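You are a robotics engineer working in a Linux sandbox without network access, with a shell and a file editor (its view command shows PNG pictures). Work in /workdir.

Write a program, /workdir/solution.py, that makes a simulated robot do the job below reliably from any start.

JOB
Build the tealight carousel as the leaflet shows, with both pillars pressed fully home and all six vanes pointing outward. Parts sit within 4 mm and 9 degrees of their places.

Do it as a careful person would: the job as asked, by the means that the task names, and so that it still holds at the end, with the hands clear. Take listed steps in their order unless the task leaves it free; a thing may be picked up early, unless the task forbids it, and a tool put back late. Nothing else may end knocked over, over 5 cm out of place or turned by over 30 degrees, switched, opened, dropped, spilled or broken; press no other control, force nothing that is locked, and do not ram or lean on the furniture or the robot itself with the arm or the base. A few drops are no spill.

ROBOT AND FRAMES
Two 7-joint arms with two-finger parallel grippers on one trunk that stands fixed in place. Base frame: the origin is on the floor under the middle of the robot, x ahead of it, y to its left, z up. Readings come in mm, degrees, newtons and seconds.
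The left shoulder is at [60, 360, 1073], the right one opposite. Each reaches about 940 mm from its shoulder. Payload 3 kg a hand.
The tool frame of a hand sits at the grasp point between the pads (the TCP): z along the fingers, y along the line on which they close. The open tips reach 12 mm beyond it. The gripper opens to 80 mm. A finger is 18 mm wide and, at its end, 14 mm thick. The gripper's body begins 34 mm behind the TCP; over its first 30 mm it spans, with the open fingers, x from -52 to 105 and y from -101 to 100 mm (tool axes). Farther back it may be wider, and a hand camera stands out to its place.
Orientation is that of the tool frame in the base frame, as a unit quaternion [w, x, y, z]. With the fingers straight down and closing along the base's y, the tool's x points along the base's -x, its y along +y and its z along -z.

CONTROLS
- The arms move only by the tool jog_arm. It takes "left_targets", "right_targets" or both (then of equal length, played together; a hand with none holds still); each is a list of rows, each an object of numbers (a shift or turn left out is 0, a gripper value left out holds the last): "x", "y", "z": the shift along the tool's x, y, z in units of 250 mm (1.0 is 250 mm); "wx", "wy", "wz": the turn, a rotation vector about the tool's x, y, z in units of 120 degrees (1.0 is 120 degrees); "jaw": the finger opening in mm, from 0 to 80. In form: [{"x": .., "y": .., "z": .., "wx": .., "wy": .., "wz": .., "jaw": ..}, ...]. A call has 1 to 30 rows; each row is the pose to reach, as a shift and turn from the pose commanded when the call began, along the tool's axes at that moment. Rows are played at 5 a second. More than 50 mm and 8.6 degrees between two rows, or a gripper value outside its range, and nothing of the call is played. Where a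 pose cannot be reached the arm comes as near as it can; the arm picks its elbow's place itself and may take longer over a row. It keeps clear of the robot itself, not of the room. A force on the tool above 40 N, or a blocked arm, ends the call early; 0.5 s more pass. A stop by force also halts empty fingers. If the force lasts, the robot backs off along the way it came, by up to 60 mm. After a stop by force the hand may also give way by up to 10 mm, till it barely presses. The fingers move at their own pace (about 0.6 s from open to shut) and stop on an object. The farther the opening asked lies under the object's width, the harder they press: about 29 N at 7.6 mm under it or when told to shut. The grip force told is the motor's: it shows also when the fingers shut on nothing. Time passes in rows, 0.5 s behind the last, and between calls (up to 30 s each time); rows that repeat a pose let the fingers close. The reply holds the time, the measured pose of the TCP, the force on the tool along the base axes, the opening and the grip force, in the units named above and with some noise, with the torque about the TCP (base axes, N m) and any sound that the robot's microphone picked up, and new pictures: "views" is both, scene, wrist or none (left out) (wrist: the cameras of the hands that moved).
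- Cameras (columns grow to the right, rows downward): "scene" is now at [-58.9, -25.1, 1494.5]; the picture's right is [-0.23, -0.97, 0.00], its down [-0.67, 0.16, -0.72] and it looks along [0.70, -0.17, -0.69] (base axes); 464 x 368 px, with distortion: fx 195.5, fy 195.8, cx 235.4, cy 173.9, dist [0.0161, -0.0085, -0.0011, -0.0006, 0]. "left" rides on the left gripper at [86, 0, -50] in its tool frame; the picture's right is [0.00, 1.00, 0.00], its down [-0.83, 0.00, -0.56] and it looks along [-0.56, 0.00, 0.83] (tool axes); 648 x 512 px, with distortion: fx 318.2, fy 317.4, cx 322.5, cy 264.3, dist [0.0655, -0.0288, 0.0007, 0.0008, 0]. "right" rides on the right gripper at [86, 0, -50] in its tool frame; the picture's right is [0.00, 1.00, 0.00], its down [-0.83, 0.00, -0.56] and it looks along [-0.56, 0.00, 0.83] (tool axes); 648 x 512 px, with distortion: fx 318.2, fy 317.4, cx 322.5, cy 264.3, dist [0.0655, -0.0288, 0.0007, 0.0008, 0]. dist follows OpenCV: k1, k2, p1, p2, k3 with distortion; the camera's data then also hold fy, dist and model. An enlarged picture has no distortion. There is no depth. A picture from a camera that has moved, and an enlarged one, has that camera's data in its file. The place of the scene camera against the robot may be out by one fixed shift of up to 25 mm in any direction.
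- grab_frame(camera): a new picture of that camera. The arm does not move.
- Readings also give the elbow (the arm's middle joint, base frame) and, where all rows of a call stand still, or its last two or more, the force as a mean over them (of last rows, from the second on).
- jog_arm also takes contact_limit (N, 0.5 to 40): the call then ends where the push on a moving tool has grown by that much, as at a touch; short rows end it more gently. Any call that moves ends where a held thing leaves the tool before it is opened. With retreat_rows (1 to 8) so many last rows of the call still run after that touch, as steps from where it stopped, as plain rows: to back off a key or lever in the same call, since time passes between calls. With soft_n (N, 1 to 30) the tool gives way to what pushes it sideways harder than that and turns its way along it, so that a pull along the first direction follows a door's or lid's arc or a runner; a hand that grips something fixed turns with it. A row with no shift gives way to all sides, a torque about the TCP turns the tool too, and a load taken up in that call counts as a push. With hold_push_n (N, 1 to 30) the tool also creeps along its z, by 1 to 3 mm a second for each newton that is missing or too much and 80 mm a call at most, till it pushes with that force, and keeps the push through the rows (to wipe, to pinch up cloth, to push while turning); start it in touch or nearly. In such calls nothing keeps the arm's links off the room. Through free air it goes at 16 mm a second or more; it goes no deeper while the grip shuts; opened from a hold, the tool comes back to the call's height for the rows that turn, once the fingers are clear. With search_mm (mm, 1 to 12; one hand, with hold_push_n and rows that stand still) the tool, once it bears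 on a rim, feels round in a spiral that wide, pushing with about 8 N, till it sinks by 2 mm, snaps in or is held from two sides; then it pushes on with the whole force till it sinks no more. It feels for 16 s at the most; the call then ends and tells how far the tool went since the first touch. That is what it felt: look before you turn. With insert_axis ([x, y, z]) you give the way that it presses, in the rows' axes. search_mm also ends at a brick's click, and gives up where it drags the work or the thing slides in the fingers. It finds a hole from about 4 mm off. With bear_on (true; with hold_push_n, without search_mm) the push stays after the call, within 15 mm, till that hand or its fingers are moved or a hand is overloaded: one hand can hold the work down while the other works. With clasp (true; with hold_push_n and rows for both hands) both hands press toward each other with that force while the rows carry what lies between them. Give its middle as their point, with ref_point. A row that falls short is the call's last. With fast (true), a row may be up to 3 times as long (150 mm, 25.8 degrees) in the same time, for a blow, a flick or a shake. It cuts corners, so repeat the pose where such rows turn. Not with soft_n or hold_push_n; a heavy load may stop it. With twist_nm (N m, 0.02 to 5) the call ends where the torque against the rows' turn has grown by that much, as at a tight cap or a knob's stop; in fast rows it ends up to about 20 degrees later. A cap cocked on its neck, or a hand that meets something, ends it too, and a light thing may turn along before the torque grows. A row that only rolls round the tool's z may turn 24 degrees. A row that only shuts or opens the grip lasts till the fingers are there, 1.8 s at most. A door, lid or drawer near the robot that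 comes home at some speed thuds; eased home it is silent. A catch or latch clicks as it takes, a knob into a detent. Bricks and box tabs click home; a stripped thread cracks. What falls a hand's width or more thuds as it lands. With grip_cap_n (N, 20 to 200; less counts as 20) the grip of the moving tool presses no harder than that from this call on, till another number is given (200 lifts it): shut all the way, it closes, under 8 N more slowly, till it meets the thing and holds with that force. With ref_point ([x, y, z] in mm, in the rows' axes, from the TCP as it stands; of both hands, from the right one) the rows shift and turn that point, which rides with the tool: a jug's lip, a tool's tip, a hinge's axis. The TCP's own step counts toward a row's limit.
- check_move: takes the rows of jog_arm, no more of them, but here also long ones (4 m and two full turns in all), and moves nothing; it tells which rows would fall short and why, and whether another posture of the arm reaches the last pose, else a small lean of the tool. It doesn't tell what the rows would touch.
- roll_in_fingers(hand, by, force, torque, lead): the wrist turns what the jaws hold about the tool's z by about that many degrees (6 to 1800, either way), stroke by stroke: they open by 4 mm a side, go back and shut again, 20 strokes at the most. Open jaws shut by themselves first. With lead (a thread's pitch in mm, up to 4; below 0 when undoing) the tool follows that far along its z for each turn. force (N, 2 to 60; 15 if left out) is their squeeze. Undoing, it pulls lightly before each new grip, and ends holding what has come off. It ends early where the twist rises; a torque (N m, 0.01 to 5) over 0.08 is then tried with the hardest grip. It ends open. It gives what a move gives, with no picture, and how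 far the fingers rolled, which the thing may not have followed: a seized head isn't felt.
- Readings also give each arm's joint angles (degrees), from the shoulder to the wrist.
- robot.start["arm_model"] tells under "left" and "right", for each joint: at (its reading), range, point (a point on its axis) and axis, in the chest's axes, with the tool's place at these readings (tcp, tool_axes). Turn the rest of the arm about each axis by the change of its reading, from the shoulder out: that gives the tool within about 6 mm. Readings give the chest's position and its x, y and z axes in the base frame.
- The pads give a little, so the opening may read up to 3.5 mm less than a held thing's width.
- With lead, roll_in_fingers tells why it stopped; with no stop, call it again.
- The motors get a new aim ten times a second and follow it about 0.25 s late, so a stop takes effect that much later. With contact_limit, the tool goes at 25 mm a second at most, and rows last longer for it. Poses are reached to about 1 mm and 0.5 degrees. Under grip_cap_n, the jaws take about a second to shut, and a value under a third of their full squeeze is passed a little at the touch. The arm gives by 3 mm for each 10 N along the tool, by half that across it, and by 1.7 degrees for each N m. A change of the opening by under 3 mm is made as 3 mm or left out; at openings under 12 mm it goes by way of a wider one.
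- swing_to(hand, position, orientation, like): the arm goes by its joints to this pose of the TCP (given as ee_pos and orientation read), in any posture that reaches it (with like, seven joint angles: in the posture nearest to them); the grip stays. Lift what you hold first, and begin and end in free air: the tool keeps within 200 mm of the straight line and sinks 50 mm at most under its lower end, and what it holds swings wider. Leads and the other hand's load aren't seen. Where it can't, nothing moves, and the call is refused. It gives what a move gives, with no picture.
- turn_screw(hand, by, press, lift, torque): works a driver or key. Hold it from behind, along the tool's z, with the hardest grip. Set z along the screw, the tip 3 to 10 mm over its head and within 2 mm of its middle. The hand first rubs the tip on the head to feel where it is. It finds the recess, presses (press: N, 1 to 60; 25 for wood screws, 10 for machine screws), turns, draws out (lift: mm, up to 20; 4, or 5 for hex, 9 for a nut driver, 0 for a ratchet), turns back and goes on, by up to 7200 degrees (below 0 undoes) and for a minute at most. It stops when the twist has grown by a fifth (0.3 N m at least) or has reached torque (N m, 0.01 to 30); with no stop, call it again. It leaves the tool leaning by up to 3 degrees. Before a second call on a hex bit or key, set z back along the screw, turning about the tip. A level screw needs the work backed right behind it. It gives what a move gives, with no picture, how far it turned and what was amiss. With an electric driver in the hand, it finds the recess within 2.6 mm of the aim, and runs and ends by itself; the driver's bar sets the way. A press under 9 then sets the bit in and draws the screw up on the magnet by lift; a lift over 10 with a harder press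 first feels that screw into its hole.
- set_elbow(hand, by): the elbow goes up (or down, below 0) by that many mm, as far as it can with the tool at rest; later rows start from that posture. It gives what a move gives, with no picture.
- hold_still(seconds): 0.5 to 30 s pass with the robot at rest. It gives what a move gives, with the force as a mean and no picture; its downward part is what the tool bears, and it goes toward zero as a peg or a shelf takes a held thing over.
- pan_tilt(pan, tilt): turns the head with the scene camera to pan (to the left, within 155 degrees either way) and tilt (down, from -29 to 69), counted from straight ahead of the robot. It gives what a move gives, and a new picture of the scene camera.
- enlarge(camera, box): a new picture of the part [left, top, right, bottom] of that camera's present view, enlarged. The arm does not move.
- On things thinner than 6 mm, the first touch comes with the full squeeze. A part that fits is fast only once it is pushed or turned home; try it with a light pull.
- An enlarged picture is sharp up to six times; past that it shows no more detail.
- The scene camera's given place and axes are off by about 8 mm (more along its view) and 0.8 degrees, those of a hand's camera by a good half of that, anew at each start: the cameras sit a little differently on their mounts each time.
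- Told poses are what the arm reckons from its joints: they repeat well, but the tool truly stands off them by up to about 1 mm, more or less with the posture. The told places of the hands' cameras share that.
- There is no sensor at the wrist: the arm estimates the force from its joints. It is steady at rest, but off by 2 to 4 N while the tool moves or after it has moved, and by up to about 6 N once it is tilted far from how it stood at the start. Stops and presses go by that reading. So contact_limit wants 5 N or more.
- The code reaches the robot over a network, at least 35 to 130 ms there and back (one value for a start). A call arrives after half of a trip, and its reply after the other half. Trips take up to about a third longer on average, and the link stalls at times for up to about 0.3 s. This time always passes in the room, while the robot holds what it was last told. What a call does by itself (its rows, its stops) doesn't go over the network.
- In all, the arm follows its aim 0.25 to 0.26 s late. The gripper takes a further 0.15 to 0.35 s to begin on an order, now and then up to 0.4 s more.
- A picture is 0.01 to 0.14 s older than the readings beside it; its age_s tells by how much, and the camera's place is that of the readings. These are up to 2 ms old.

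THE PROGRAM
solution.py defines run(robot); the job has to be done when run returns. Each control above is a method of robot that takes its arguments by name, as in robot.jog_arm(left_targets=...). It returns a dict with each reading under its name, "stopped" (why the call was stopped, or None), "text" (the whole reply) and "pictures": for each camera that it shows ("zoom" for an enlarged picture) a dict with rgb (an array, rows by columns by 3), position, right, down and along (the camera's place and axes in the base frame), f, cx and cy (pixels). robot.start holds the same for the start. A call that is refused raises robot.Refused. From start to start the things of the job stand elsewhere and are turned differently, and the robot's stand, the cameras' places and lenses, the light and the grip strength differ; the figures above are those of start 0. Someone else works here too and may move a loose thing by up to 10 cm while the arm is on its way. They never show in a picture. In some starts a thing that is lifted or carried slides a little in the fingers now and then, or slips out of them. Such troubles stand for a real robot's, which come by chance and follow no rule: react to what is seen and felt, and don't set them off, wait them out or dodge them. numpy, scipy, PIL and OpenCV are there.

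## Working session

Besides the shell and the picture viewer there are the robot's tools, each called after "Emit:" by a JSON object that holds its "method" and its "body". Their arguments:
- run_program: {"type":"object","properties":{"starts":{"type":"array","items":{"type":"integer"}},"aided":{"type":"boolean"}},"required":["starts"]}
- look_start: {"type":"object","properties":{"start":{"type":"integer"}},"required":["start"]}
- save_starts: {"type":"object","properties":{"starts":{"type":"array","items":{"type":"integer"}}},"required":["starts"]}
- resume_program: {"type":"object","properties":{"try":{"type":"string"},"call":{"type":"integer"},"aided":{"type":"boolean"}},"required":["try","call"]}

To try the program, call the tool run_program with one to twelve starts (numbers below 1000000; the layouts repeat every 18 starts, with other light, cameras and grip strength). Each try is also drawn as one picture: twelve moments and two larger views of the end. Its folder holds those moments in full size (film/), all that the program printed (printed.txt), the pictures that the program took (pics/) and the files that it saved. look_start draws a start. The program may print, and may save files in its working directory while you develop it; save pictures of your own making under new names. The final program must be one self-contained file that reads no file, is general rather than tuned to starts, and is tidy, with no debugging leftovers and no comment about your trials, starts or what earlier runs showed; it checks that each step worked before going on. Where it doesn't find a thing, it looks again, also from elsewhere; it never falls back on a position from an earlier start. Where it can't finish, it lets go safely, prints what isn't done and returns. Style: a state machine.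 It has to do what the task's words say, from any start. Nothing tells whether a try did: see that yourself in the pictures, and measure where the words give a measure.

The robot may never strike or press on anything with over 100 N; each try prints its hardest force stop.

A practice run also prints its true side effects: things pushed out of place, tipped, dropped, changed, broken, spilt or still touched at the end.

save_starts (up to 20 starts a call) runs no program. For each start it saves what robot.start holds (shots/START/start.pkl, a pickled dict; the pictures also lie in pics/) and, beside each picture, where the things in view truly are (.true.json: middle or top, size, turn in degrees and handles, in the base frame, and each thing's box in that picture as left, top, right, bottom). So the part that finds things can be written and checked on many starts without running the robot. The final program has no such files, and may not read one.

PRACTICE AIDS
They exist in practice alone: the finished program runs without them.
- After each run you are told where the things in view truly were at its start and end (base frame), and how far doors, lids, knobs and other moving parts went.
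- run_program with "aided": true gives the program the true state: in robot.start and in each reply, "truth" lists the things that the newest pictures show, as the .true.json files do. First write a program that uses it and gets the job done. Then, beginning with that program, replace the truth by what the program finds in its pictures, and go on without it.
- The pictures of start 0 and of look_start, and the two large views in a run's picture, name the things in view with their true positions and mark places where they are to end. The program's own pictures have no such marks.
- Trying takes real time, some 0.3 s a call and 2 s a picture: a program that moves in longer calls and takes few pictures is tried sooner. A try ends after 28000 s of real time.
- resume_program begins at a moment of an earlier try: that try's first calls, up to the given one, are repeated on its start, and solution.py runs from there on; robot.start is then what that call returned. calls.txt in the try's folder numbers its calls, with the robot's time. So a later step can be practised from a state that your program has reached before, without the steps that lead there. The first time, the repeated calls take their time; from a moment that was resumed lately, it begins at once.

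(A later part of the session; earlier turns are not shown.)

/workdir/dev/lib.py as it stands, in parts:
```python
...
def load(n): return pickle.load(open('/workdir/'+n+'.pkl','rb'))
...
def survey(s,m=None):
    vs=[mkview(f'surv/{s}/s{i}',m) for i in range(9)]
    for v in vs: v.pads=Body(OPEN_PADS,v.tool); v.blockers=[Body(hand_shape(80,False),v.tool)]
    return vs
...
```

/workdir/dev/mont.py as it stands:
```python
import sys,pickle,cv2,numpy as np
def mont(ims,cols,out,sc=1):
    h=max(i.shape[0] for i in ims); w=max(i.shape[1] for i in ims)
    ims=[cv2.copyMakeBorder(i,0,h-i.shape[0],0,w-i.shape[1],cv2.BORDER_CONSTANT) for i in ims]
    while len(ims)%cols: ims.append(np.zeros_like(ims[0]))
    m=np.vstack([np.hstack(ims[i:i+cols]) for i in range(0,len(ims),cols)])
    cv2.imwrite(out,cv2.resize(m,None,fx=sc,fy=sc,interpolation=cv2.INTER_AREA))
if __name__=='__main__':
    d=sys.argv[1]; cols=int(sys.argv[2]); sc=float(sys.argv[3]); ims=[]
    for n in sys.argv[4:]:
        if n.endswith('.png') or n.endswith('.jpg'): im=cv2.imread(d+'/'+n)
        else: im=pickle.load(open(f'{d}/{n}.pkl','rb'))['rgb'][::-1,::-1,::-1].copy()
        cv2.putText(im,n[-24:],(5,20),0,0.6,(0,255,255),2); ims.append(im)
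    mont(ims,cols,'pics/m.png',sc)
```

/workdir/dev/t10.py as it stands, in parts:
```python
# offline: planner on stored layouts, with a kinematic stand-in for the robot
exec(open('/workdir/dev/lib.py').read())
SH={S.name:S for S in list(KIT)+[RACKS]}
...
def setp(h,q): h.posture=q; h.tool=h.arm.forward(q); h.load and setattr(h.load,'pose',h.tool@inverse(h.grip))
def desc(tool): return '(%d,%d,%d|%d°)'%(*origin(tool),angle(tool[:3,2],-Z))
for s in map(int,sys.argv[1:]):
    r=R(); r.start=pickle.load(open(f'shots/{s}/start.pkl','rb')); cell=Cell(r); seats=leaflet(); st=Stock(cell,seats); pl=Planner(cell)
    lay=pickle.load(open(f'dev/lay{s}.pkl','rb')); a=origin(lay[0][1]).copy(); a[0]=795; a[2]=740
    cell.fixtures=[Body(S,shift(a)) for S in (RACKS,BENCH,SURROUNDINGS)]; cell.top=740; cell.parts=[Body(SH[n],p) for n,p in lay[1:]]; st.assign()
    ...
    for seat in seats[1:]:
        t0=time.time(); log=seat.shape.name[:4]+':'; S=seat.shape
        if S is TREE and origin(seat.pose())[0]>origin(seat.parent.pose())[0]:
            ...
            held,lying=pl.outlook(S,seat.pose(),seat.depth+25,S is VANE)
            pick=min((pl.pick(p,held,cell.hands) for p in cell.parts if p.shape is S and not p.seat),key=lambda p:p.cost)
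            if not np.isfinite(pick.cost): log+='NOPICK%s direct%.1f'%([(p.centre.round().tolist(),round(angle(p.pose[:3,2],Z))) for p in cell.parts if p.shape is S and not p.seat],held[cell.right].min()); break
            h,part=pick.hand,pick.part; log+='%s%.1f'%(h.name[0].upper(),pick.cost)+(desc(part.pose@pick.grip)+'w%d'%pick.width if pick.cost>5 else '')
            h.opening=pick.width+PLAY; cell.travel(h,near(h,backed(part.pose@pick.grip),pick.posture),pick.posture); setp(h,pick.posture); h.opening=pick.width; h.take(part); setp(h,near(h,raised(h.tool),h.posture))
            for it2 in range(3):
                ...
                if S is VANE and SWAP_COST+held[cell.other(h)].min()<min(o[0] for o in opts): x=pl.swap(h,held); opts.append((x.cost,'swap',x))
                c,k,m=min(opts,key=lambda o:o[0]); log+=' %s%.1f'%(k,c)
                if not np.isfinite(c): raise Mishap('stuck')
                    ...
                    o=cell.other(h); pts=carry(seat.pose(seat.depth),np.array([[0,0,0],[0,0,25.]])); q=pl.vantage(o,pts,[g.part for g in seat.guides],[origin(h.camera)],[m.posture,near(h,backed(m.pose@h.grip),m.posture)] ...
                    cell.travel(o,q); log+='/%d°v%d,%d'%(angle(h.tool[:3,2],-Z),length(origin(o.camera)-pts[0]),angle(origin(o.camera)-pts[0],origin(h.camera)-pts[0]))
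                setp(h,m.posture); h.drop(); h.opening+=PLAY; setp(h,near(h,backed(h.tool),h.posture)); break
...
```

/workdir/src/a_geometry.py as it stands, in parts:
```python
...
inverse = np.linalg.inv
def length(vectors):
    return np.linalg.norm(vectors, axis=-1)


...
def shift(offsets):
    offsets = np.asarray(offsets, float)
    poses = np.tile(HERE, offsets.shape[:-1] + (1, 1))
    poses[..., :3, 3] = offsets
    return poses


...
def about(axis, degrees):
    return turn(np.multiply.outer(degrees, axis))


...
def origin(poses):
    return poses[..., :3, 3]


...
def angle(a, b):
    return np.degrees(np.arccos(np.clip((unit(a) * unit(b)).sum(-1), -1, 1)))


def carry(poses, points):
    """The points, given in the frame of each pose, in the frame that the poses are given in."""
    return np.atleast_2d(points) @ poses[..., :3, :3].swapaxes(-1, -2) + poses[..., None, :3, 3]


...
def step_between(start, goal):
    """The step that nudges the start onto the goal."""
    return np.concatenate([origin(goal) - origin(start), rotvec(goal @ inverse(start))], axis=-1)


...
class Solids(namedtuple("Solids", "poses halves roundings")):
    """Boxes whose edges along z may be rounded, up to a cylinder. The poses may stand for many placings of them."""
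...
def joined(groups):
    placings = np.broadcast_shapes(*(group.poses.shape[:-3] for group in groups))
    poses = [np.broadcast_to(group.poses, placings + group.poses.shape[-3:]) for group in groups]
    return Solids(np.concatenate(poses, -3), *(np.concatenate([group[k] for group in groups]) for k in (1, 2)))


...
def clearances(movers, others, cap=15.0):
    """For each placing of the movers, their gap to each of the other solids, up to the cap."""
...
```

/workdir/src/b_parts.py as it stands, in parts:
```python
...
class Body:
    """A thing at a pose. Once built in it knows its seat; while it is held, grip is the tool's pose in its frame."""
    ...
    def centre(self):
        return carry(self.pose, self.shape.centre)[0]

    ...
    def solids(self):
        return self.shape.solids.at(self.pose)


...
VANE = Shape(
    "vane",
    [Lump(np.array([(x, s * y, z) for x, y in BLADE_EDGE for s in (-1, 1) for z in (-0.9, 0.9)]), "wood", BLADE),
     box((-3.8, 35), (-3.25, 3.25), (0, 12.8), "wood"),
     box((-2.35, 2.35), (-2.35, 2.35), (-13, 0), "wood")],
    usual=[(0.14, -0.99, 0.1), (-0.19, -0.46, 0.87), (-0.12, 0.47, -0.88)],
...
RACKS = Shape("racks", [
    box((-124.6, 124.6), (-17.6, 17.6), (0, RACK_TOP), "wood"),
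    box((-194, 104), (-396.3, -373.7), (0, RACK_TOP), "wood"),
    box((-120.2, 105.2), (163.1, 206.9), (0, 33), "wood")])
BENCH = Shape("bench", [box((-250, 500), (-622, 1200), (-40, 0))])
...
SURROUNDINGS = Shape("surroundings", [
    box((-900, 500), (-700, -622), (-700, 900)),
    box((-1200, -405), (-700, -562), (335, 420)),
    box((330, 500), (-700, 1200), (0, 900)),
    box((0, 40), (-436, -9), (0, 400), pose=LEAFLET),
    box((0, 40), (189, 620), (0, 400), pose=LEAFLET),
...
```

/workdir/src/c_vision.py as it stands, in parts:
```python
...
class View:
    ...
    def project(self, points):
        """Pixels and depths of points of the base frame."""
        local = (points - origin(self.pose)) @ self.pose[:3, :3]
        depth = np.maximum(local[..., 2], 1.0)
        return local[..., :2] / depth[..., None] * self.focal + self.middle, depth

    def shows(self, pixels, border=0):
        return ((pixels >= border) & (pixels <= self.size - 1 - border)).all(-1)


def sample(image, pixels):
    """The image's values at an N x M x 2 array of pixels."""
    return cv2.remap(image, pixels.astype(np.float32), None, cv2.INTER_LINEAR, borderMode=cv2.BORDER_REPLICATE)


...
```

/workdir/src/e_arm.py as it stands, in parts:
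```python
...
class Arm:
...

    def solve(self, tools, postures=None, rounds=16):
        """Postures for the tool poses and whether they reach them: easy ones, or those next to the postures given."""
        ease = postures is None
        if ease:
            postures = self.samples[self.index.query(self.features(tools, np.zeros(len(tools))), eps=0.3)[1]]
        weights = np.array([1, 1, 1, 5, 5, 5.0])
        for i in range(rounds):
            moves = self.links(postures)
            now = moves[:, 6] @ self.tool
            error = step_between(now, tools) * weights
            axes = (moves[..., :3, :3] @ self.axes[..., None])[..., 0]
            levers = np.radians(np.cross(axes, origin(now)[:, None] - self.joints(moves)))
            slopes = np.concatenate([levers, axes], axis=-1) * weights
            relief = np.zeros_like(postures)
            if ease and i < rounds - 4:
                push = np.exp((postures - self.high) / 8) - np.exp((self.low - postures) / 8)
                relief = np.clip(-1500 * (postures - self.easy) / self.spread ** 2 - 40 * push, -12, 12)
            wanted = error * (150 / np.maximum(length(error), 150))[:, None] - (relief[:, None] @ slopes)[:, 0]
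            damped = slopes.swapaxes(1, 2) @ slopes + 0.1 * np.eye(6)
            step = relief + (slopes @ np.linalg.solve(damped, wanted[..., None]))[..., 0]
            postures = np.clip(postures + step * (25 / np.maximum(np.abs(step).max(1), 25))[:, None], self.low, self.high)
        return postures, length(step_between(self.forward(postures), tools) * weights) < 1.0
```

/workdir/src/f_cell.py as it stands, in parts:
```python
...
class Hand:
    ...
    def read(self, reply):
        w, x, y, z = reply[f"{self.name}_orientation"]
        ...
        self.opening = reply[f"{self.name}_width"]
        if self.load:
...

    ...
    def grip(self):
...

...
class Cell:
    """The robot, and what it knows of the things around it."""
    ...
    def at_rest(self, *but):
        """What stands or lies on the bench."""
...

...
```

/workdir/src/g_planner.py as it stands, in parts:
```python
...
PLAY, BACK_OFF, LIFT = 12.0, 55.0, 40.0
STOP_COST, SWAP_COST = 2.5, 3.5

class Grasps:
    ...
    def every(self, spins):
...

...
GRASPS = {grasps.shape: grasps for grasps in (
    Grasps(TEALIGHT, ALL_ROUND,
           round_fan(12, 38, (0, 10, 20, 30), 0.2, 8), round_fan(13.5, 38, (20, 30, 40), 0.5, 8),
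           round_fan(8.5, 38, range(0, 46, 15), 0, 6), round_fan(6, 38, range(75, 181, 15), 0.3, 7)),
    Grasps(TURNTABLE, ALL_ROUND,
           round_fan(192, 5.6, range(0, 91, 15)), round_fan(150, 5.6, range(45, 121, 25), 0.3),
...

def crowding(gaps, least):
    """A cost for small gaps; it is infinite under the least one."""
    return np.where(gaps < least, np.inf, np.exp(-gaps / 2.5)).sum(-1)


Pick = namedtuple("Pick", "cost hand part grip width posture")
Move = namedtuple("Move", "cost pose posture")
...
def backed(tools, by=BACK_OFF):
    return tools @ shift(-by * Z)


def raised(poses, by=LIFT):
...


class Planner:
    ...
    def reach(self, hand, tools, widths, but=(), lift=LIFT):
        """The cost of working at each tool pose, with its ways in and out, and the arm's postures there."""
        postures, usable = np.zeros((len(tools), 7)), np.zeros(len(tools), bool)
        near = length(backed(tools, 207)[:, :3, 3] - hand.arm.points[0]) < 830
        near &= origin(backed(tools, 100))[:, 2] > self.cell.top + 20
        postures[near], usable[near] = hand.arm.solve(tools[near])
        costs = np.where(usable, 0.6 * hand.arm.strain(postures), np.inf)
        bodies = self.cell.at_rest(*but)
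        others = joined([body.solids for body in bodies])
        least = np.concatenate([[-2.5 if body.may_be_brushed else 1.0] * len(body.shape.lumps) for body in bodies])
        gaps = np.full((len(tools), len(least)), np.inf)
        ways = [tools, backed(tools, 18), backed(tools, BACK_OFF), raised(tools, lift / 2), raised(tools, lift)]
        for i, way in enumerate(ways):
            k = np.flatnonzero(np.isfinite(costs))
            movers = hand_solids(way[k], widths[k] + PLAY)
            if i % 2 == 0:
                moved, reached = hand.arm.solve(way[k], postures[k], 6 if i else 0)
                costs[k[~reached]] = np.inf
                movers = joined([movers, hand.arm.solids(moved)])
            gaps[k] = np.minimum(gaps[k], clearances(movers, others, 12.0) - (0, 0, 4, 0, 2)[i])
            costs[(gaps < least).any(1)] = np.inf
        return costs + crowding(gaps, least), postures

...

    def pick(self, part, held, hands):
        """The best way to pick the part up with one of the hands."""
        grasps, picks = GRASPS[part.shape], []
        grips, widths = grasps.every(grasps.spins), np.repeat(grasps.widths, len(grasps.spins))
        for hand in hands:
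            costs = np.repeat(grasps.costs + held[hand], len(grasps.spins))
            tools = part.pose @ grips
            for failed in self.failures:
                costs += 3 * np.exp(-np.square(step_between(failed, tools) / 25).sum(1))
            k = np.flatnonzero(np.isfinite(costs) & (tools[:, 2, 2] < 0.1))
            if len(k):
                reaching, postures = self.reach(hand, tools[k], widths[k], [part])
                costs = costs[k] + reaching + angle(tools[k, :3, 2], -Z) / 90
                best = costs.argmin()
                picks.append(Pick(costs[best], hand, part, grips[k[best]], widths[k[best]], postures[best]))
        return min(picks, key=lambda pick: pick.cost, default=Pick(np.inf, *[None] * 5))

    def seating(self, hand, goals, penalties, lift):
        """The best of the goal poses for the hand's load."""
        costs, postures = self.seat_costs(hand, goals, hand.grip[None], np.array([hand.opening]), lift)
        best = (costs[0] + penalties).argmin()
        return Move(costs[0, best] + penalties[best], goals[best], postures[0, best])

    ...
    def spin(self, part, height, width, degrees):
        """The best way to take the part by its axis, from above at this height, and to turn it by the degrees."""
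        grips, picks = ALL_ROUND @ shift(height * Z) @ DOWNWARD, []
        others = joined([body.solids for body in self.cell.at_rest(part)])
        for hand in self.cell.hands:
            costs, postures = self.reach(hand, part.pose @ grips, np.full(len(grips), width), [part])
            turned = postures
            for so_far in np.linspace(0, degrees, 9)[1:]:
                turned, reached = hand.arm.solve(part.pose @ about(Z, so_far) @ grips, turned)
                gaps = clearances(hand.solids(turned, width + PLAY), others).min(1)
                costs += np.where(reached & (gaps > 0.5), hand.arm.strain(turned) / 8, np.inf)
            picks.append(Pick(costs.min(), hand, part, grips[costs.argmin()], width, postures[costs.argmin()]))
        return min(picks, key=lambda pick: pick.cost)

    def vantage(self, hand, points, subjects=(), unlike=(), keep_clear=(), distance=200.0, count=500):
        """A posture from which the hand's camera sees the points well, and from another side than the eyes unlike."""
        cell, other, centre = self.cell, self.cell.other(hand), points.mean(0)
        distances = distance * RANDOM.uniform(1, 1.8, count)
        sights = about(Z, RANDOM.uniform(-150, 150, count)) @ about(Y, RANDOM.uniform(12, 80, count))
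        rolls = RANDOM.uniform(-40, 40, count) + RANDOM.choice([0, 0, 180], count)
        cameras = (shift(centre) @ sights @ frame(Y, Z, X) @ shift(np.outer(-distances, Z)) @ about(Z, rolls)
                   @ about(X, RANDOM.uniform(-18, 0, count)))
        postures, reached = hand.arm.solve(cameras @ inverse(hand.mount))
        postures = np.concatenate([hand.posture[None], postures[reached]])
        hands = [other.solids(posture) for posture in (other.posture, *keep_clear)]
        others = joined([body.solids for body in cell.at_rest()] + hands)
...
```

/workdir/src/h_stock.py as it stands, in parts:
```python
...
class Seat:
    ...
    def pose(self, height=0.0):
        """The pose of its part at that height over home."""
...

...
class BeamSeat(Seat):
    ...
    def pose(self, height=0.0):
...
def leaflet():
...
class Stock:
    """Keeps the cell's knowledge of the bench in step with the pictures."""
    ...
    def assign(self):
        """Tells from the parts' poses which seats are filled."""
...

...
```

```bash
cd /workdir; cat > dev/t11.py <<'EOF'
exec(open('/workdir/dev/lib.py').read())
SH={S.name:S for S in list(KIT)+[RACKS]}
class R: pass
def mk(s):
    r=R(); r.start=pickle.load(open(f'shots/{s}/start.pkl','rb')); cell=Cell(r); seats=leaflet(); st=Stock(cell,seats); pl=Planner(cell)
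    lay=pickle.load(open(f'dev/lay{s}.pkl','rb')); a=origin(lay[0][1]).copy(); a[0]=795; a[2]=740
    cell.fixtures=[Body(S,shift(a)) for S in (RACKS,BENCH,SURROUNDINGS)]; cell.top=740; cell.parts=[Body(SH[n],p) for n,p in lay[1:]]; st.assign()
    return cell,seats,pl
def why(cell,part):
    G=GRASPS[part.shape]; tools=part.pose@G.every(G.spins); w=np.repeat(G.widths,len(G.spins)); k=tools[:,2,2]<0.1; tools,w=tools[k],w[k]; idx=np.flatnonzero(k)//len(G.spins)
    bodies=cell.at_rest(part); names=[f'{b.shape.name}{i}' for b in bodies for i in range(len(b.shape.lumps))]; others=joined([b.solids for b in bodies])
    for h in cell.hands:
        q,ok=h.arm.solve(tools); g=clearances(h.solids(q,w+PLAY),others); q2,ok2=h.arm.solve(backed(tools),q); q3,ok3=h.arm.solve(raised(tools),q)
        g2=np.minimum(clearances(h.solids(q2,w+PLAY),others)-4,clearances(h.solids(q3,w+PLAY),others)-2)
        print(part.shape.name,part.centre.round(),h.name,len(tools),'ik',ok.sum(),(ok&ok2&ok3).sum(),'free',(ok&(g.min(1)>1)).sum(),(ok&(g.min(1)>1)&(g2.min(1)>1)).sum())
        gg=np.minimum(g,g2)
        for i in np.argsort(-np.where(ok,gg.min(1),-99))[:min(4,ok.sum())]: print('    g',idx[i],'w',w[i].round(1),'z',tools[i,:3,2],'gap',gg[i].min().round(1),names[gg[i].argmin()],ok2[i],ok3[i])
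def at(cell,x,y): return min(cell.parts,key=lambda p:length(p.centre[:2]-(x,y)))
if __name__=='__main__':
    cell,seats,pl=mk(0); why(cell,at(cell,854,57)); why(cell,at(cell,648,-203)); why(cell,at(cell,877,-538))
    G=GRASPS[VANE]; print(len(G.poses),np.isfinite(G.swaps).sum(), np.isfinite(G.swaps).any(1).astype(int), G.widths)
    cell,seats,pl=mk(13); why(cell,at(cell,794,81)); why(cell,at(cell,851,-61)); why(cell,at(cell,934,-558))
EOF
python3 dev/t11.py
```

```text
tree [854.  57. 771.] left 672 ik 144 138 free 0 0
    g 6 w 21.0 z [ 0.45  0.22 -0.87] gap -9.1 pillar2 True True
    g 7 w 21.0 z [ 0.45  0.22 -0.87] gap -10.7 pillar2 True True
    g 7 w 21.0 z [ 0.49  0.09 -0.87] gap -11.6 surroundings6 True True
    g 6 w 21.0 z [ 0.49  0.09 -0.87] gap -11.6 surroundings6 True True
tree [854.  57. 771.] right 672 ik 30 30 free 0 0
    g 18 w 21.0 z [ 0.76  0.65 -0.01] gap -33.9 pillar2 True True
    g 14 w 21.0 z [ 0.94 -0.07 -0.35] gap -34.8 pillar2 True True
    g 13 w 21.0 z [ 0.86 -0.06 -0.5 ] gap -44.0 pillar2 True True
    g 10 w 21.0 z [ 0.75  0.14 -0.65] gap -44.3 pillar3 True True
vane [ 648. -203.  750.] left 76 ik 24 24 free 0 0
    g 36 w 9.4 z [ 0.94 -0.11 -0.32] gap -41.4 bench0 True True
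    g 35 w 9.4 z [ 0.94 -0.11 -0.32] gap -41.4 bench0 True True
    g 33 w 9.4 z [ 0.96  0.14 -0.25] gap -42.3 bench0 True True
    g 34 w 9.4 z [ 0.96  0.14 -0.25] gap -42.3 bench0 True True
vane [ 648. -203.  750.] right 76 ik 46 44 free 0 0
    g 76 w 12.8 z [-0.17 -0.07 -0.98] gap -4.2 beam0 True True
    g 74 w 12.8 z [-0.06  0.17 -0.98] gap -4.8 beam0 True True
    g 75 w 12.8 z [-0.06  0.17 -0.98] gap -4.8 beam0 True True
    g 73 w 12.8 z [ 0.05  0.39 -0.92] gap -5.6 beam0 True True
vane [ 877. -538.  750.] left 76 ik 0 0 free 0 0
vane [ 877. -538.  750.] right 76 ik 14 14 free 0 0
    g 81 w 1.8 z [ 0.58 -0.05 -0.81] gap -14.3 bench0 True True
    g 79 w 1.8 z [ 0.51 -0.3  -0.8 ] gap -16.1 bench0 True True
    g 80 w 1.8 z [ 0.51 -0.3  -0.8 ] gap -16.1 bench0 True True
    g 108 w 1.8 z [ 0.58 -0.05 -0.81] gap -16.6 bench0 True True
117 3124 [1 1 1 1 1 1 1 1 1 1 0 1 0 1 1 1 1 1 1 1 1 1 1 0 0 1 1 1 1 1 1 1 1 1 1 1 1 1 1 1 1 0 0 1 1 1 1 1 1 1 1 1 1 1 1 1 1 1 1 0 0 1 1 1 1 1 1 1 1 1 1 1 1 1 1 1 1 1 1 1 1 1 1 1
 1 1 1 1 1 1 1 1 1 1 1 1 1 1 1 1 1 1 1 1 1 1 1 1 1 1 1 1 1 1 1 1 1] [ 6.5  6.5  6.5  6.5  6.5  6.5  6.5  6.5  6.5  6.5  6.5  6.5  6.5  6.5  6.5  6.5  6.5  6.5  6.5  6.5  6.5  6.5  6.5  6.5  6.5  6.5  6.5  6.5  6.5  6.5  6.5  6.5  6.5
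  9.4  9.4  9.4  9.4  9.4  9.4  9.4  9.4  9.4  9.4  6.5  6.5  6.5  6.5  6.5  6.5  6.5  6.5  9.4  9.4  9.4  9.4  9.4  9.4  9.4  9.4  9.4  9.4 12.8 12.8 12.8 12.8 12.8
 12.8 12.8 12.8 12.8 12.8 12.8 12.8 12.8 12.8 12.8 12.8 12.8 12.8  1.8  1.8  1.8  1.8  1.8  1.8  1.8  1.8  1.8  1.8  1.8  1.8  1.8  1.8  1.8  1.8  1.8  1.8  1.8  1.8
  1.8  1.8  1.8  1.8  1.8  1.8  1.8  1.8  1.8  1.8  1.8  1.8  1.8  1.8  1.8  1.8  1.8  1.8]
tealight [794.  81. 749.] left 624 ik 336 333 free 2 0
    g 0 w 38.0 z [-0.01 -0.01 -1.  ] gap 0.3 turntable1 True True
    g 1 w 38.0 z [-0.01 -0.01 -1.  ] gap 0.3 turntable1 True True
    g 4 w 38.0 z [ 0.18  0.27 -0.94] gap -1.7 surroundings7 True True
    g 8 w 38.0 z [ 0.18  0.27 -0.94] gap -1.7 surroundings7 True True
tealight [794.  81. 749.] right 624 ik 75 75 free 0 0
    g 11 w 38.0 z [ 0.44  0.21 -0.87] gap -28.1 pillar0 True True
    g 7 w 38.0 z [ 0.44  0.21 -0.87] gap -28.3 pillar0 True True
    g 19 w 38.0 z [ 0.44  0.21 -0.87] gap -28.9 pillar0 True True
    g 9 w 38.0 z [ 0.25  0.21 -0.94] gap -30.4 pillar3 True True
tree [851. -61. 772.] left 672 ik 32 31 free 0 0
    g 14 w 21.0 z [ 0.65 -0.68 -0.35] gap -25.9 pillar0 True True
    g 16 w 21.0 z [ 0.68 -0.71 -0.18] gap -27.7 pillar0 True True
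    g 9 w 21.0 z [ 0.55 -0.33 -0.77] gap -31.6 pillar2 True True
    g 8 w 21.0 z [ 0.55 -0.33 -0.77] gap -31.6 pillar2 True True
tree [851. -61. 772.] right 672 ik 144 136 free 4 4
    g 8 w 21.0 z [ 0.18  0.62 -0.76] gap 8.9 pillar0 True True
    g 10 w 21.0 z [ 0.22  0.74 -0.64] gap 2.3 base0 True True
    g 6 w 21.0 z [ 0.14  0.48 -0.86] gap 1.7 pillar0 True True
    g 7 w 21.0 z [ 0.14  0.48 -0.86] gap 1.5 base0 True True
vane [ 934. -558.  749.] left 76 ik 0 0 free 0 0
vane [ 934. -558.  749.] right 76 ik 4 4 free 0 0
    g 70 w 12.8 z [ 0.61 -0.01 -0.8 ] gap -16.9 bench0 True True
    g 71 w 12.8 z [ 0.61 -0.01 -0.8 ] gap -22.6 surroundings1 True True
    g 3 w 6.5 z [ 0.36 -0.93 -0.03] gap -46.6 racks1 False False
    g 2 w 6.5 z [ 0.36 -0.93 -0.03] gap -87.5 bench0 False False
```

```bash
cd /workdir; python3 - <<'EOF'
def sub(path, old, new, count=1):
    t=open(path).read()
    assert t.count(old)>=1, (path, old)
    open(path,'w').write(t.replace(old,new,count))
g='src/g_planner.py'
t=open(g).read()
a=t.index('    def pick(self, part, held, hands):'); b=t.index('    def seating(')
t=t[:a]+'''    def pick(self, part, held, bound=np.inf, batch=400):
        """The best way to pick the part up, if one costs less than the bound."""
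        grasps, best = GRASPS[part.shape], Pick(bound, *[None] * 6)
        grips, widths = grasps.every(grasps.spins), np.repeat(grasps.widths, len(grasps.spins))
        # The hand may come askew, for the part turns into line as the fingers shut, and may take it less deeply.
        rolls, lifts, index = (values.ravel() for values in np.meshgrid(
            (0, 6, -6, 12, -12, 20, -20), (0, 1.5, 3), np.arange(len(grips))))
        grips = backed(grips[index], lifts)
        tools = part.pose @ grips @ shift(7 * Z) @ about(X, rolls) @ shift(-7 * Z)
        openings = widths[index] + np.abs(rolls) / 2.5
        own = grasps.costs[index // len(grasps.spins)] + np.square(rolls / 14) + np.square(lifts / 2.2)
        own += angle(tools[:, :3, 2], -Z) / 90
        for failed in self.failures:
            own += 3 * np.exp(-np.square(step_between(failed, tools) / 25).sum(1))
        own[carry(tools, [(x, y, -34) for x in (-20, 20) for y in (-101, 101)])[..., 2].min(1) < self.cell.top] = np.inf
        for hand in self.cell.hands:
            costs = own + held[hand][index // len(grasps.spins)]
            order = np.flatnonzero(np.isfinite(costs) & (tools[:, 2, 2] < 0.1) & hand.arm.may_reach(tools))
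            order = order[np.argsort(costs[order])]
            for k in np.array_split(order, len(order) // batch + 1):
                if len(k) and costs[k[0]] + LEAST_REACH_COST < best.cost:
                    reaching, postures = self.reach(hand, tools[k], openings[k], [part])
                    i = (costs[k] + reaching).argmin()
                    pick = Pick(costs[k[i]] + reaching[i], hand, part, inverse(part.pose) @ tools[k[i]], grips[k[i]],
                                widths[index[k[i]]], postures[i])
                    best = min(best, pick, key=lambda pick: pick.cost)
        return best

'''+t[b:]
open(g,'w').write(t)
sub(g,'"cost hand part grip width posture"','"cost hand part approach grip width posture"')
sub(g,"STOP_COST, SWAP_COST = 2.5, 3.5","STOP_COST, SWAP_COST, LEAST_REACH_COST = 2.5, 3.5, 0.5")
sub(g,"    return tools @ shift(-by * Z)","    return tools @ shift(np.multiply.outer(by, -Z))")
sub(g,'''        near = length(backed(tools, 207)[:, :3, 3] - hand.arm.points[0]) < 830
        near &= origin(backed(tools, 100))[:, 2] > self.cell.top + 20
''','''        near = hand.arm.may_reach(tools) & (origin(backed(tools, 100))[:, 2] > self.cell.top + 20)
''')
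sub(g,"            picks.append(Pick(costs.min(), hand, part, grips[costs.argmin()], width, postures[costs.argmin()]))","            best = costs.argmin()\n            picks.append(Pick(costs[best], hand, part, grips[best], grips[best], width, postures[best]))")
sub(g,'''def crowding(gaps, least):
    """A cost for small gaps; it is infinite under the least one."""
    return np.where(gaps < least, np.inf, np.exp(-gaps / 2.5)).sum(-1)''','''def crowding(gaps, least):
    """A cost for small gaps; it is infinite under the least one."""
    return np.where(gaps < least, np.inf, np.maximum(np.exp(-gaps / 2.5) - 0.04, 0)).sum(-1)''')
sub(g,"distance=200.0, count=500","distance=190.0, count=1500")
sub(g,"RANDOM.uniform(1, 1.8, count)","RANDOM.uniform(1, 2.3, count)")
e='src/e_arm.py'
sub(e,'''    def solve(self''','''    def may_reach(self, tools):
        """False for tool poses that are surely too far away."""
        local = np.einsum("ki,kij->kj", self.points[0] - origin(tools), tools[:, :3, :3])
        return np.hypot(length(local[:, :2]) - 88, local[:, 2] + 210) < 724

    def solve(self''')
d='dev/t10.py'
sub(d,"pick=min((pl.pick(p,held,cell.hands) for p in cell.parts if p.shape is S and not p.seat),key=lambda p:p.cost)",
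"pick=Pick(np.inf,*[None]*6)\n            for p in cell.parts:\n                if p.shape is S and not p.seat: x=pl.pick(p,held,pick.cost); pick=x if x.hand else pick")
sub(d,"(desc(part.pose@pick.grip)+'w%d'%pick.width if pick.cost>5 else '')","(desc(part.pose@pick.approach)+'w%d r%d'%(pick.width,angle(pick.approach[:3,1],pick.grip[:3,1])) if pick.cost>4.2 else '')")
sub(d,"backed(part.pose@pick.grip),pick.posture),pick.posture); setp(h,pick.posture); h.opening=pick.width;","backed(part.pose@pick.approach),pick.posture),pick.posture); setp(h,pick.posture); h.opening=pick.width; part.pose=h.tool@inverse(pick.grip);")
sub(d,"log+=' %s%.1f'%(k,c)","log+=' %s%.1f'%(k,c) if k!='seat' or c>2.5 else ''")
sub(d,"log+='/%d°v%d,%d'%(angle(h.tool[:3,2],-Z),length(origin(o.camera)-pts[0]),angle(origin(o.camera)-pts[0],origin(h.camera)-pts[0]))",
"z=(angle(h.tool[:3,2],-Z),length(origin(o.camera)-pts[0]),angle(origin(o.camera)-pts[0],origin(h.camera)-pts[0])); log+='/%d°v%d,%d'%z if z[0]>45 or z[1]>400 or z[2]<45 else ''")
sub(d,"seat.shape.name[:4]+':'","seat.shape.name[:2]+':'")
EOF
export OMP_NUM_THREADS=1 OPENBLAS_NUM_THREADS=1; (python3 dev/t10.py 0 1 2 > dev/a.log 2>&1 &) ; python3 dev/t10.py 13 10 8 > dev/b.log 2>&1; sleep 8; cat dev/a.log dev/b.log
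```

```text
0 27s legs142 te:R0.7 | te:R1.4 | te:R1.6 | te:L3.8 stop5.8 R1.1 | tu:R0.8/0°v263,39 | tr:R2.1 | tr:spin0.5 L6.3(851,58,780|23°)w21 r11 stop6.7 R1.9 | pi:R0.3 | pi:R0.2 | be:R1.4 | fi:R0.7 | fi:R1.1 | hu:R0.3 | va:R1.0 | va:R1.2 | va:R1.1 | va:R9.4(632,-223,755|7°)w12 r5 MISHAP no free way for the right arm | va:R9.8(632,-223,755|7°)w12 r5 MISHAP no free way for the right arm | va:R19.1(871,-566,759|15°)w1 r19 swap15.8 swap12.4 swap11.2 R9.8(897,-436,1156|62°)w12 r0 swap9.7 swap12.4 MISHAP no free way for the left arm 6s
1 14s legs111 te:R1.1 | te:R0.7 | te:R1.3/9°v338,27 | te:NOPICK[([894.0, -99.0, 748.0], 1)] direct0.3 | tu:R2.1/59°v204,80 | tr:R1.8 | tr:spin0.5 L4.5(786,102,781|9°)w21 r0 stop6.5 R2.0 | pi:R0.2 | pi:R0.3 | be:R0.7 | fi:R0.6 | fi:R0.7 | hu:R0.3 | va:R1.0 | va:R1.9 | va:R1.6 | va:R2.2 | va:R8.1(827,-426,776|17°)w9 r11 swap9.3 MISHAP no free way for the right arm | va:R0.9 MISHAP no free way for the left arm
2 16s legs125 te:R1.2/9°v320,41 | te:R0.7 | te:R1.5 | te:R1.0 | tu:R0.7 | tr:spin0.5 R2.0 | tr:spin0.5 L5.8(840,40,780|21°)w21 r6 stop6.7 R1.8 | pi:R0.3 | pi:R0.3 | be:R0.7 | fi:R0.7 | fi:R0.8 | hu:R0.3 | va:R1.0 | va:R1.7 | va:R1.0 | va:R9.4(564,-363,755|7°)w12 r5 swap9.1 swap7.4 seat2.7/89°v370,63 | va:R8.7(828,-428,776|32°)w9 r11 stop10.1 MISHAP no free way for the right arm | va:NOPICK[([888.0, -455.0, 762.0], 4)] direct0.2
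13 20s legs47 te:R1.2 | te:R0.7 | te:R1.5/19°v421,88 | te:NOPICK[([794.0, 81.0, 749.0], 1)] direct0.3 | tu:R2.2/0°v271,11 | tr:spin0.6 R2.1 MISHAP no free way for the left arm | tr:spin0.6 R2.1 MISHAP no free way for the left arm | pi:R0.2 | pi:R0.4 | be:R0.8 | fi:R0.7 MISHAP no free way for the left arm | fi:R0.8 MISHAP no free way for the left arm | hu:R0.4 MISHAP no free way for the left arm | va:R1.1 MISHAP no free way for the left arm | va:R1.3 MISHAP no free way for the left arm | va:R1.6 MISHAP no free way for the left arm | va:R1.1 MISHAP no free way for the left arm | va:R1.8 MISHAP no free way for the left arm | va:R9.8(657,-325,754|7°)w12 r5 swap9.7 swap5.3 MISHAP no free way for the left arm
10 15s legs103 te:R0.8 | te:R1.2/9°v410,92 | te:R1.8 | te:R2.2/9°v405,89 | tu:NOPICK[([931.0, 49.0, 845.0], 0)] direct0.1 | tr:R1.8 | tr:spin0.5 L5.0(810,46,781|11°)w21 r5 stop6.5 R1.9 | pi:R0.3 | pi:R0.3 | be:R0.6 | fi:R0.7 | fi:R1.1 | hu:R0.3 | va:R1.1 | va:R1.2 | va:R1.0 | va:R9.4(836,-502,755|8°)w12 r5 swap9.3 swap5.2 MISHAP no free way for the left arm | va:L6.3(563,-417,1053|49°)w1 r11 MISHAP no free way for the left arm | va:L6.3(563,-417,1053|49°)w1 r11 MISHAP no free way for the left arm
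8 16s legs120 te:R1.2/9°v396,30 | te:R0.7 | te:R1.5/19°v416,92 | te:R0.8 | tu:R1.1 | tr:R1.8 | tr:spin0.5 L4.5(784,48,781|0°)w21 r0 stop6.7 R1.9 | pi:R0.2 | pi:R0.4 | be:R1.1/0°v213,31 | fi:R0.7 | fi:R1.0 | hu:R0.3 | va:R1.0 | va:R1.7 | va:R2.0 | va:R2.1 | va:R9.4(746,-542,754|7°)w12 r5 swap9.2 stop10.3 R2.0/14°v401,61 | va:NOPICK[([880.0, -454.0, 763.0], 4)] direct0.2
```

```bash
cd /workdir; python3 - <<'EOF'
t=open('dev/t11.py').read()
a=t.index('def why'); b=t.index('def at(')
t=t[:a]+'''MOV=['pad','fing','root']*2+['palm','nub','link7','pilot','cam','stalk','upper','elbow','fore','fore2','wr','wr2']
def why(cell,part,hands='lr',n=3,sel=lambda w:w>0):
    G=GRASPS[part.shape]; g0=G.every(G.spins); rolls,idx=(v.ravel() for v in np.meshgrid((0,6,-6,12,-12,20,-20),np.arange(len(g0))))
    tools=part.pose@g0[idx]@shift(7*Z)@about(X,rolls)@shift(-7*Z); w=np.repeat(G.widths,len(G.spins))[idx]; k=(tools[:,2,2]<0.1)&sel(w); tools,w,rolls,idx=tools[k],(w+abs(rolls)/2.5)[k],rolls[k],idx[k]//len(G.spins)
    bodies=cell.at_rest(part); names=[f'{b.shape.name}{i}' for b in bodies for i in range(len(b.shape.lumps))]; others=joined([b.solids for b in bodies])
    for h in cell.hands:
        if h.name[0] not in hands: continue
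        q,ok=h.arm.solve(tools); k=np.flatnonzero(ok); T=tools[k]; q=q[k]
        if not len(k): print(part.shape.name,h.name,'no ik',h.arm.may_reach(tools).sum()); continue
        g=clearances(h.solids(q,w[k]+PLAY),others); q2,ok2=h.arm.solve(backed(T),q,6); q3,ok3=h.arm.solve(raised(T),q,6)
        gs=np.array([g,clearances(h.solids(q2,w[k]+PLAY),others)-4,clearances(h.solids(q3,w[k]+PLAY),others)-2]); gg=gs.min(0)
        print(part.shape.name,part.centre.round(),h.name,'may',h.arm.may_reach(tools).sum(),'ik',len(k),(ok2&ok3).sum(),'free',(g.min(1)>1).sum(),(gg.min(1)>1).sum())
        for i in np.argsort(-gg.min(1))[:n]:
            j=gg[i].argmin(); st=gs[:,i,j].argmin(); m=h.solids([q,q2,q3][st][i],w[k][i]+PLAY); mm=clearances(Solids(others.poses[None,j:j+1],others.halves[j:j+1],others.roundings[j:j+1]),m)[0].argmin()
            print('    g',idx[k][i],'w',w[k][i].round(1),'r',rolls[k][i],'z',T[i,:3,2],'gap',gg[i].min().round(1),names[j],MOV[mm],'stage',st,ok2[i],ok3[i],q[i].round())
'''+t[b:t.index("if __name__")]
open('dev/t11.py','w').write(t)
EOF
cat > dev/t12.py <<'EOF'
exec(open('/workdir/dev/t11.py').read())
cell,seats,pl=mk(1); why(cell,at(cell,894,-99),'r'); why(cell,at(cell,827,-454),'r',sel=lambda w:w>5)
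cell,seats,pl=mk(13); why(cell,at(cell,794,81),'l'); why(cell,at(cell,934,-558),'r',6)
cell,seats,pl=mk(10); why(cell,at(cell,931,49)); why(cell,at(cell,923,-553),'r')
cell,seats,pl=mk(2); why(cell,at(cell,888,-455),'r',sel=lambda w:w>5)
EOF
python3 dev/t12.py
```

```text
tealight [894. -99. 748.] right may 558 ik 361 355 free 0 0
    g 12 w 40.4 r 6 z [ 0.62 -0.09 -0.78] gap -3.9 turntable0 palm stage 0 True True [  20.   80.   -4.   45.  -36.   24. -115.]
    g 10 w 46.0 r -20 z [ 0.35  0.45 -0.82] gap -4.3 surroundings3 palm stage 0 True True [13. 89.  5. 28. 27. 39. 94.]
    g 12 w 40.4 r -6 z [ 0.42  0.48 -0.77] gap -4.6 base0 nub stage 0 True True [ 14.  82.   4.  41.  40.  29. 109.]
vane [ 827. -454.  763.] right may 267 ik 221 210 free 17 17
    g 32 w 6.5 r 0 z [-0.    0.05 -1.  ] gap 2.1 racks1 pad stage 0 True True [ -7.  65.   1.  60.   2.  56. -97.]
    g 31 w 6.5 r 0 z [-0.    0.05 -1.  ] gap 2.1 racks1 pad stage 0 True True [-4. 65. -3. 60.  7. 56. 81.]
    g 42 w 14.2 r -12 z [ 0.01  0.54 -0.84] gap 1.7 racks1 pad stage 0 True True [ -15.   73.    6.   46.   28.   70. -121.]
tealight [794.  81. 749.] left may 2334 ik 2053 2040 free 5 0
    g 0 w 38.0 r 0 z [-0.01 -0.01 -1.  ] gap 0.3 turntable1 palm stage 1 True True [ 23.  72.  -4.  48.   5.  61. 104.]
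    g 1 w 38.0 r 0 z [-0.01 -0.01 -1.  ] gap 0.3 turntable1 palm stage 1 True True [ 23.  72.  -4.  48.   5.  61. 104.]
    g 3 w 40.4 r 6 z [ 0.17  0.08 -0.98] gap -0.9 surroundings6 palm stage 2 True True [24. 65. -3. 65. -7. 44. 83.]
vane [ 934. -558.  749.] right may 44 ik 32 32 free 0 0
    g 71 w 15.2 r -6 z [ 0.59 -0.11 -0.8 ] gap -2.0 surroundings0 palm stage 2 True True [ -17.   79.    6.   52.  -10.   13. -176.]
    g 71 w 17.6 r -12 z [ 0.56 -0.21 -0.8 ] gap -2.6 bench0 pad stage 0 True True [ -13.   79.    0.   51.  -19.   14. -162.]
    g 71 w 20.8 r -20 z [ 0.52 -0.34 -0.78] gap -12.4 vane1 wr stage 0 True True [ -10.   80.   -5.   48.  -31.   19. -146.]
    g 70 w 15.2 r 6 z [ 0.59 -0.11 -0.8 ] gap -15.4 bench0 cam stage 0 True True [-11.  79.  -3.  52.  10.  13.  -7.]
    g 70 w 17.6 r 12 z [ 0.56 -0.21 -0.8 ] gap -16.3 bench0 cam stage 0 True True [-8. 79. -9. 52.  0. 13.  8.]
    g 70 w 12.8 r 0 z [ 0.61 -0.01 -0.8 ] gap -16.9 bench0 cam stage 0 True True [-13.  79.   3.  50.  21.  15. -22.]
turntable [931.  49. 845.] left may 518 ik 262 240 free 187 164
    g 6 w 13.6 r 20 z [ 0.71 -0.23 -0.66] gap 11.0 racks0 pad stage 1 True True [  16.   72.    7.   43.  -17.   17. -188.]
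    g 6 w 5.6 r 0 z [ 0.61 -0.35 -0.71] gap 11.0 racks0 pad stage 1 True True [  15.   75.   11.   36.    2.   26. -197.]
    g 6 w 8.0 r 6 z [ 0.66 -0.26 -0.7 ] gap 11.0 racks0 pad stage 1 True True [  17.   73.    7.   39.   -7.   23. -186.]
turntable right no ik 0
vane [ 923. -553.  749.] right may 90 ik 61 57 free 0 0
    g 83 w 6.6 r 12 z [ 0.39 -0.28 -0.88] gap -3.8 bench0 pad stage 0 True True [ -14.   78.    2.   47.  -25.   30. -191.]
    g 84 w 6.6 r -12 z [ 0.39 -0.28 -0.88] gap -3.8 bench0 pad stage 0 True True [-10.  78.  -5.  48. -15.  29. -15.]
    g 86 w 6.6 r -12 z [ 0.6  -0.19 -0.78] gap -7.5 vane1 palm stage 0 True True [-13.  75.  -2.  60.  -7.   6. -28.]
vane [ 888. -455.  762.] right may 90 ik 54 53 free 0 0
    g 4 w 14.5 r 20 z [ 0.34  0.22 -0.92] gap 0.8 vane0 palm stage 0 True True [ -13.   75.    4.   47.   19.   43. -118.]
    g 5 w 14.5 r -20 z [ 0.34  0.22 -0.92] gap 0.8 vane0 palm stage 0 True True [-12.  75.   2.  47.  22.  44.  61.]
    g 6 w 11.3 r 12 z [ 0.23 -0.04 -0.97] gap -0.1 surroundings3 palm stage 0 True True [  -9.   79.    1.   37.   -1.   51. -104.]
```

```bash
cd /workdir; python3 - <<'EOF'
import json,glob,collections
c=collections.Counter()
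for f in glob.glob('shots/0/pics/*.true.json'):
    for t in json.load(open(f))['things']: c[t['name']]+=1
print(c)
EOF
cat > dev/t13.py <<'EOF'
# plane sweep for the leaflet
exec(open('/workdir/dev/lib.py').read())
cal=pickle.load(open('dev/cal18.pkl','rb'))
from scipy.optimize import minimize
for s in (0,2,7,12):
    vs=survey(s,cal[s][0]); dy=50*(s in(5,12,15)); vs=[vs[i] for i in(0,1,2,3,4,6)]
    U,V=np.meshgrid(np.arange(-520,30,1.)+dy,np.arange(300,-20,-1.))
    def tex(p):
        P=np.dstack([p[0]+V*np.sin(np.radians(p[1]))+(U-dy+250)*p[2]/200,U,740+V*np.cos(np.radians(p[1]))]); out=[]
        for v in vs:
            u=v.project(P)[0]; g=sample(v.rgb.mean(2),u); out.append((g,v.shows(u,3)))
        return out
    def cost(p):
        o=tex(p); m0=(U-dy>-440)&(U-dy<-60)&(V>40); c=0
        hp=[cv2.GaussianBlur(g,(0,0),1.5)-cv2.GaussianBlur(g,(0,0),8) for g,_ in o]
        for i in range(len(o)):
            for j in range(i):
                m=m0&o[i][1]&o[j][1]
                if m.sum()>3000: c-=np.corrcoef(hp[i][m],hp[j][m])[0,1]
        return c
    best=min(([x,a,0] for x in range(925,960,5) for a in range(16,34,3)),key=cost)
    r=minimize(cost,best,method='Nelder-Mead',options=dict(initial_simplex=np.array(best)+np.array([[0,0,0],[3,0,0],[0,1.5,0],[0,0,2]]),xatol=0.1,fatol=1e-3)); print(s,r.x,r.fun)
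    if s==2:
        o=tex(r.x); im=np.vstack([np.hstack([o[0][0],o[1][0]]),np.hstack([o[2][0],o[4][0]])]); cv2.imwrite('pics/m.png',np.clip(im*1.2,0,255).astype('u1'))
EOF
python3 dev/t13.py
```

```text
Counter({'scented tealight': 12, 'vane': 12, 'finial': 6, 'fir tree': 6, 'carousel base': 3, 'turntable': 3, 'cross beam': 3, 'rotor hub': 3})
0 [938.85  30.15   0.03] -9.392027411921601
2 [939.76  31.03   1.08] -9.222493572161323
7 [939.1   30.29  -5.48] -8.911458424293675
12 [938.49  30.56   0.59] -9.510060230531167
```

View /workdir/pics/m.png

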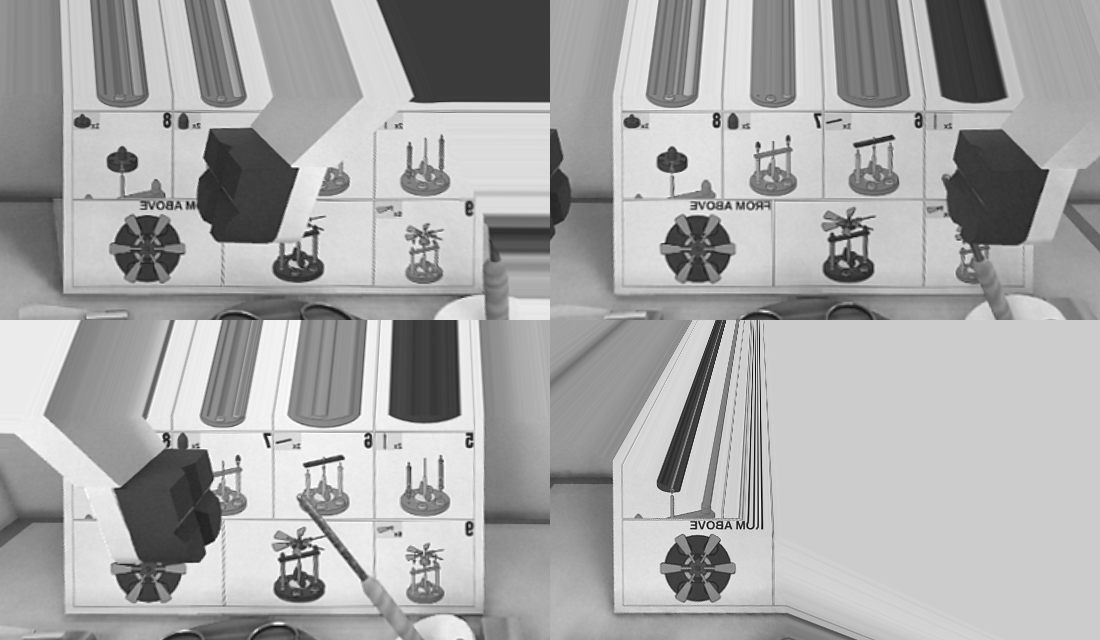

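```bash
cd /workdir; cat > dev/t14.py <<'EOF'
exec(open('/workdir/dev/lib.py').read())
cal=pickle.load(open('dev/cal18.pkl','rb')); ims=[]
for s,i in ((0,7),(3,3),(9,2),(14,7)):
    v=survey(s,cal[s][0])[i]
    U,V=np.meshgrid(np.arange(650,920,.5),np.arange(150,-5,-.5)); P=np.dstack([U,U*0+160,740+V]); im=np.clip(sample(v.rgb,v.project(P)[0])[...,::-1]*1.2,0,255).astype('u1').copy()
    for x in range(660,920,20): cv2.line(im,((x-650)*2,0),((x-650)*2,6+6*(x%100==0)),(0,255,255),1)
    for z in range(0,150,20): cv2.line(im,(0,(150-z)*2),(6+6*(z%100==0),(150-z)*2),(0,255,255),1)
    ims.append(im)
cv2.imwrite('pics/m.png',np.vstack([np.hstack(ims[:2]),np.hstack(ims[2:])]))
EOF
python3 dev/t14.py
```

```text
(no output)
```

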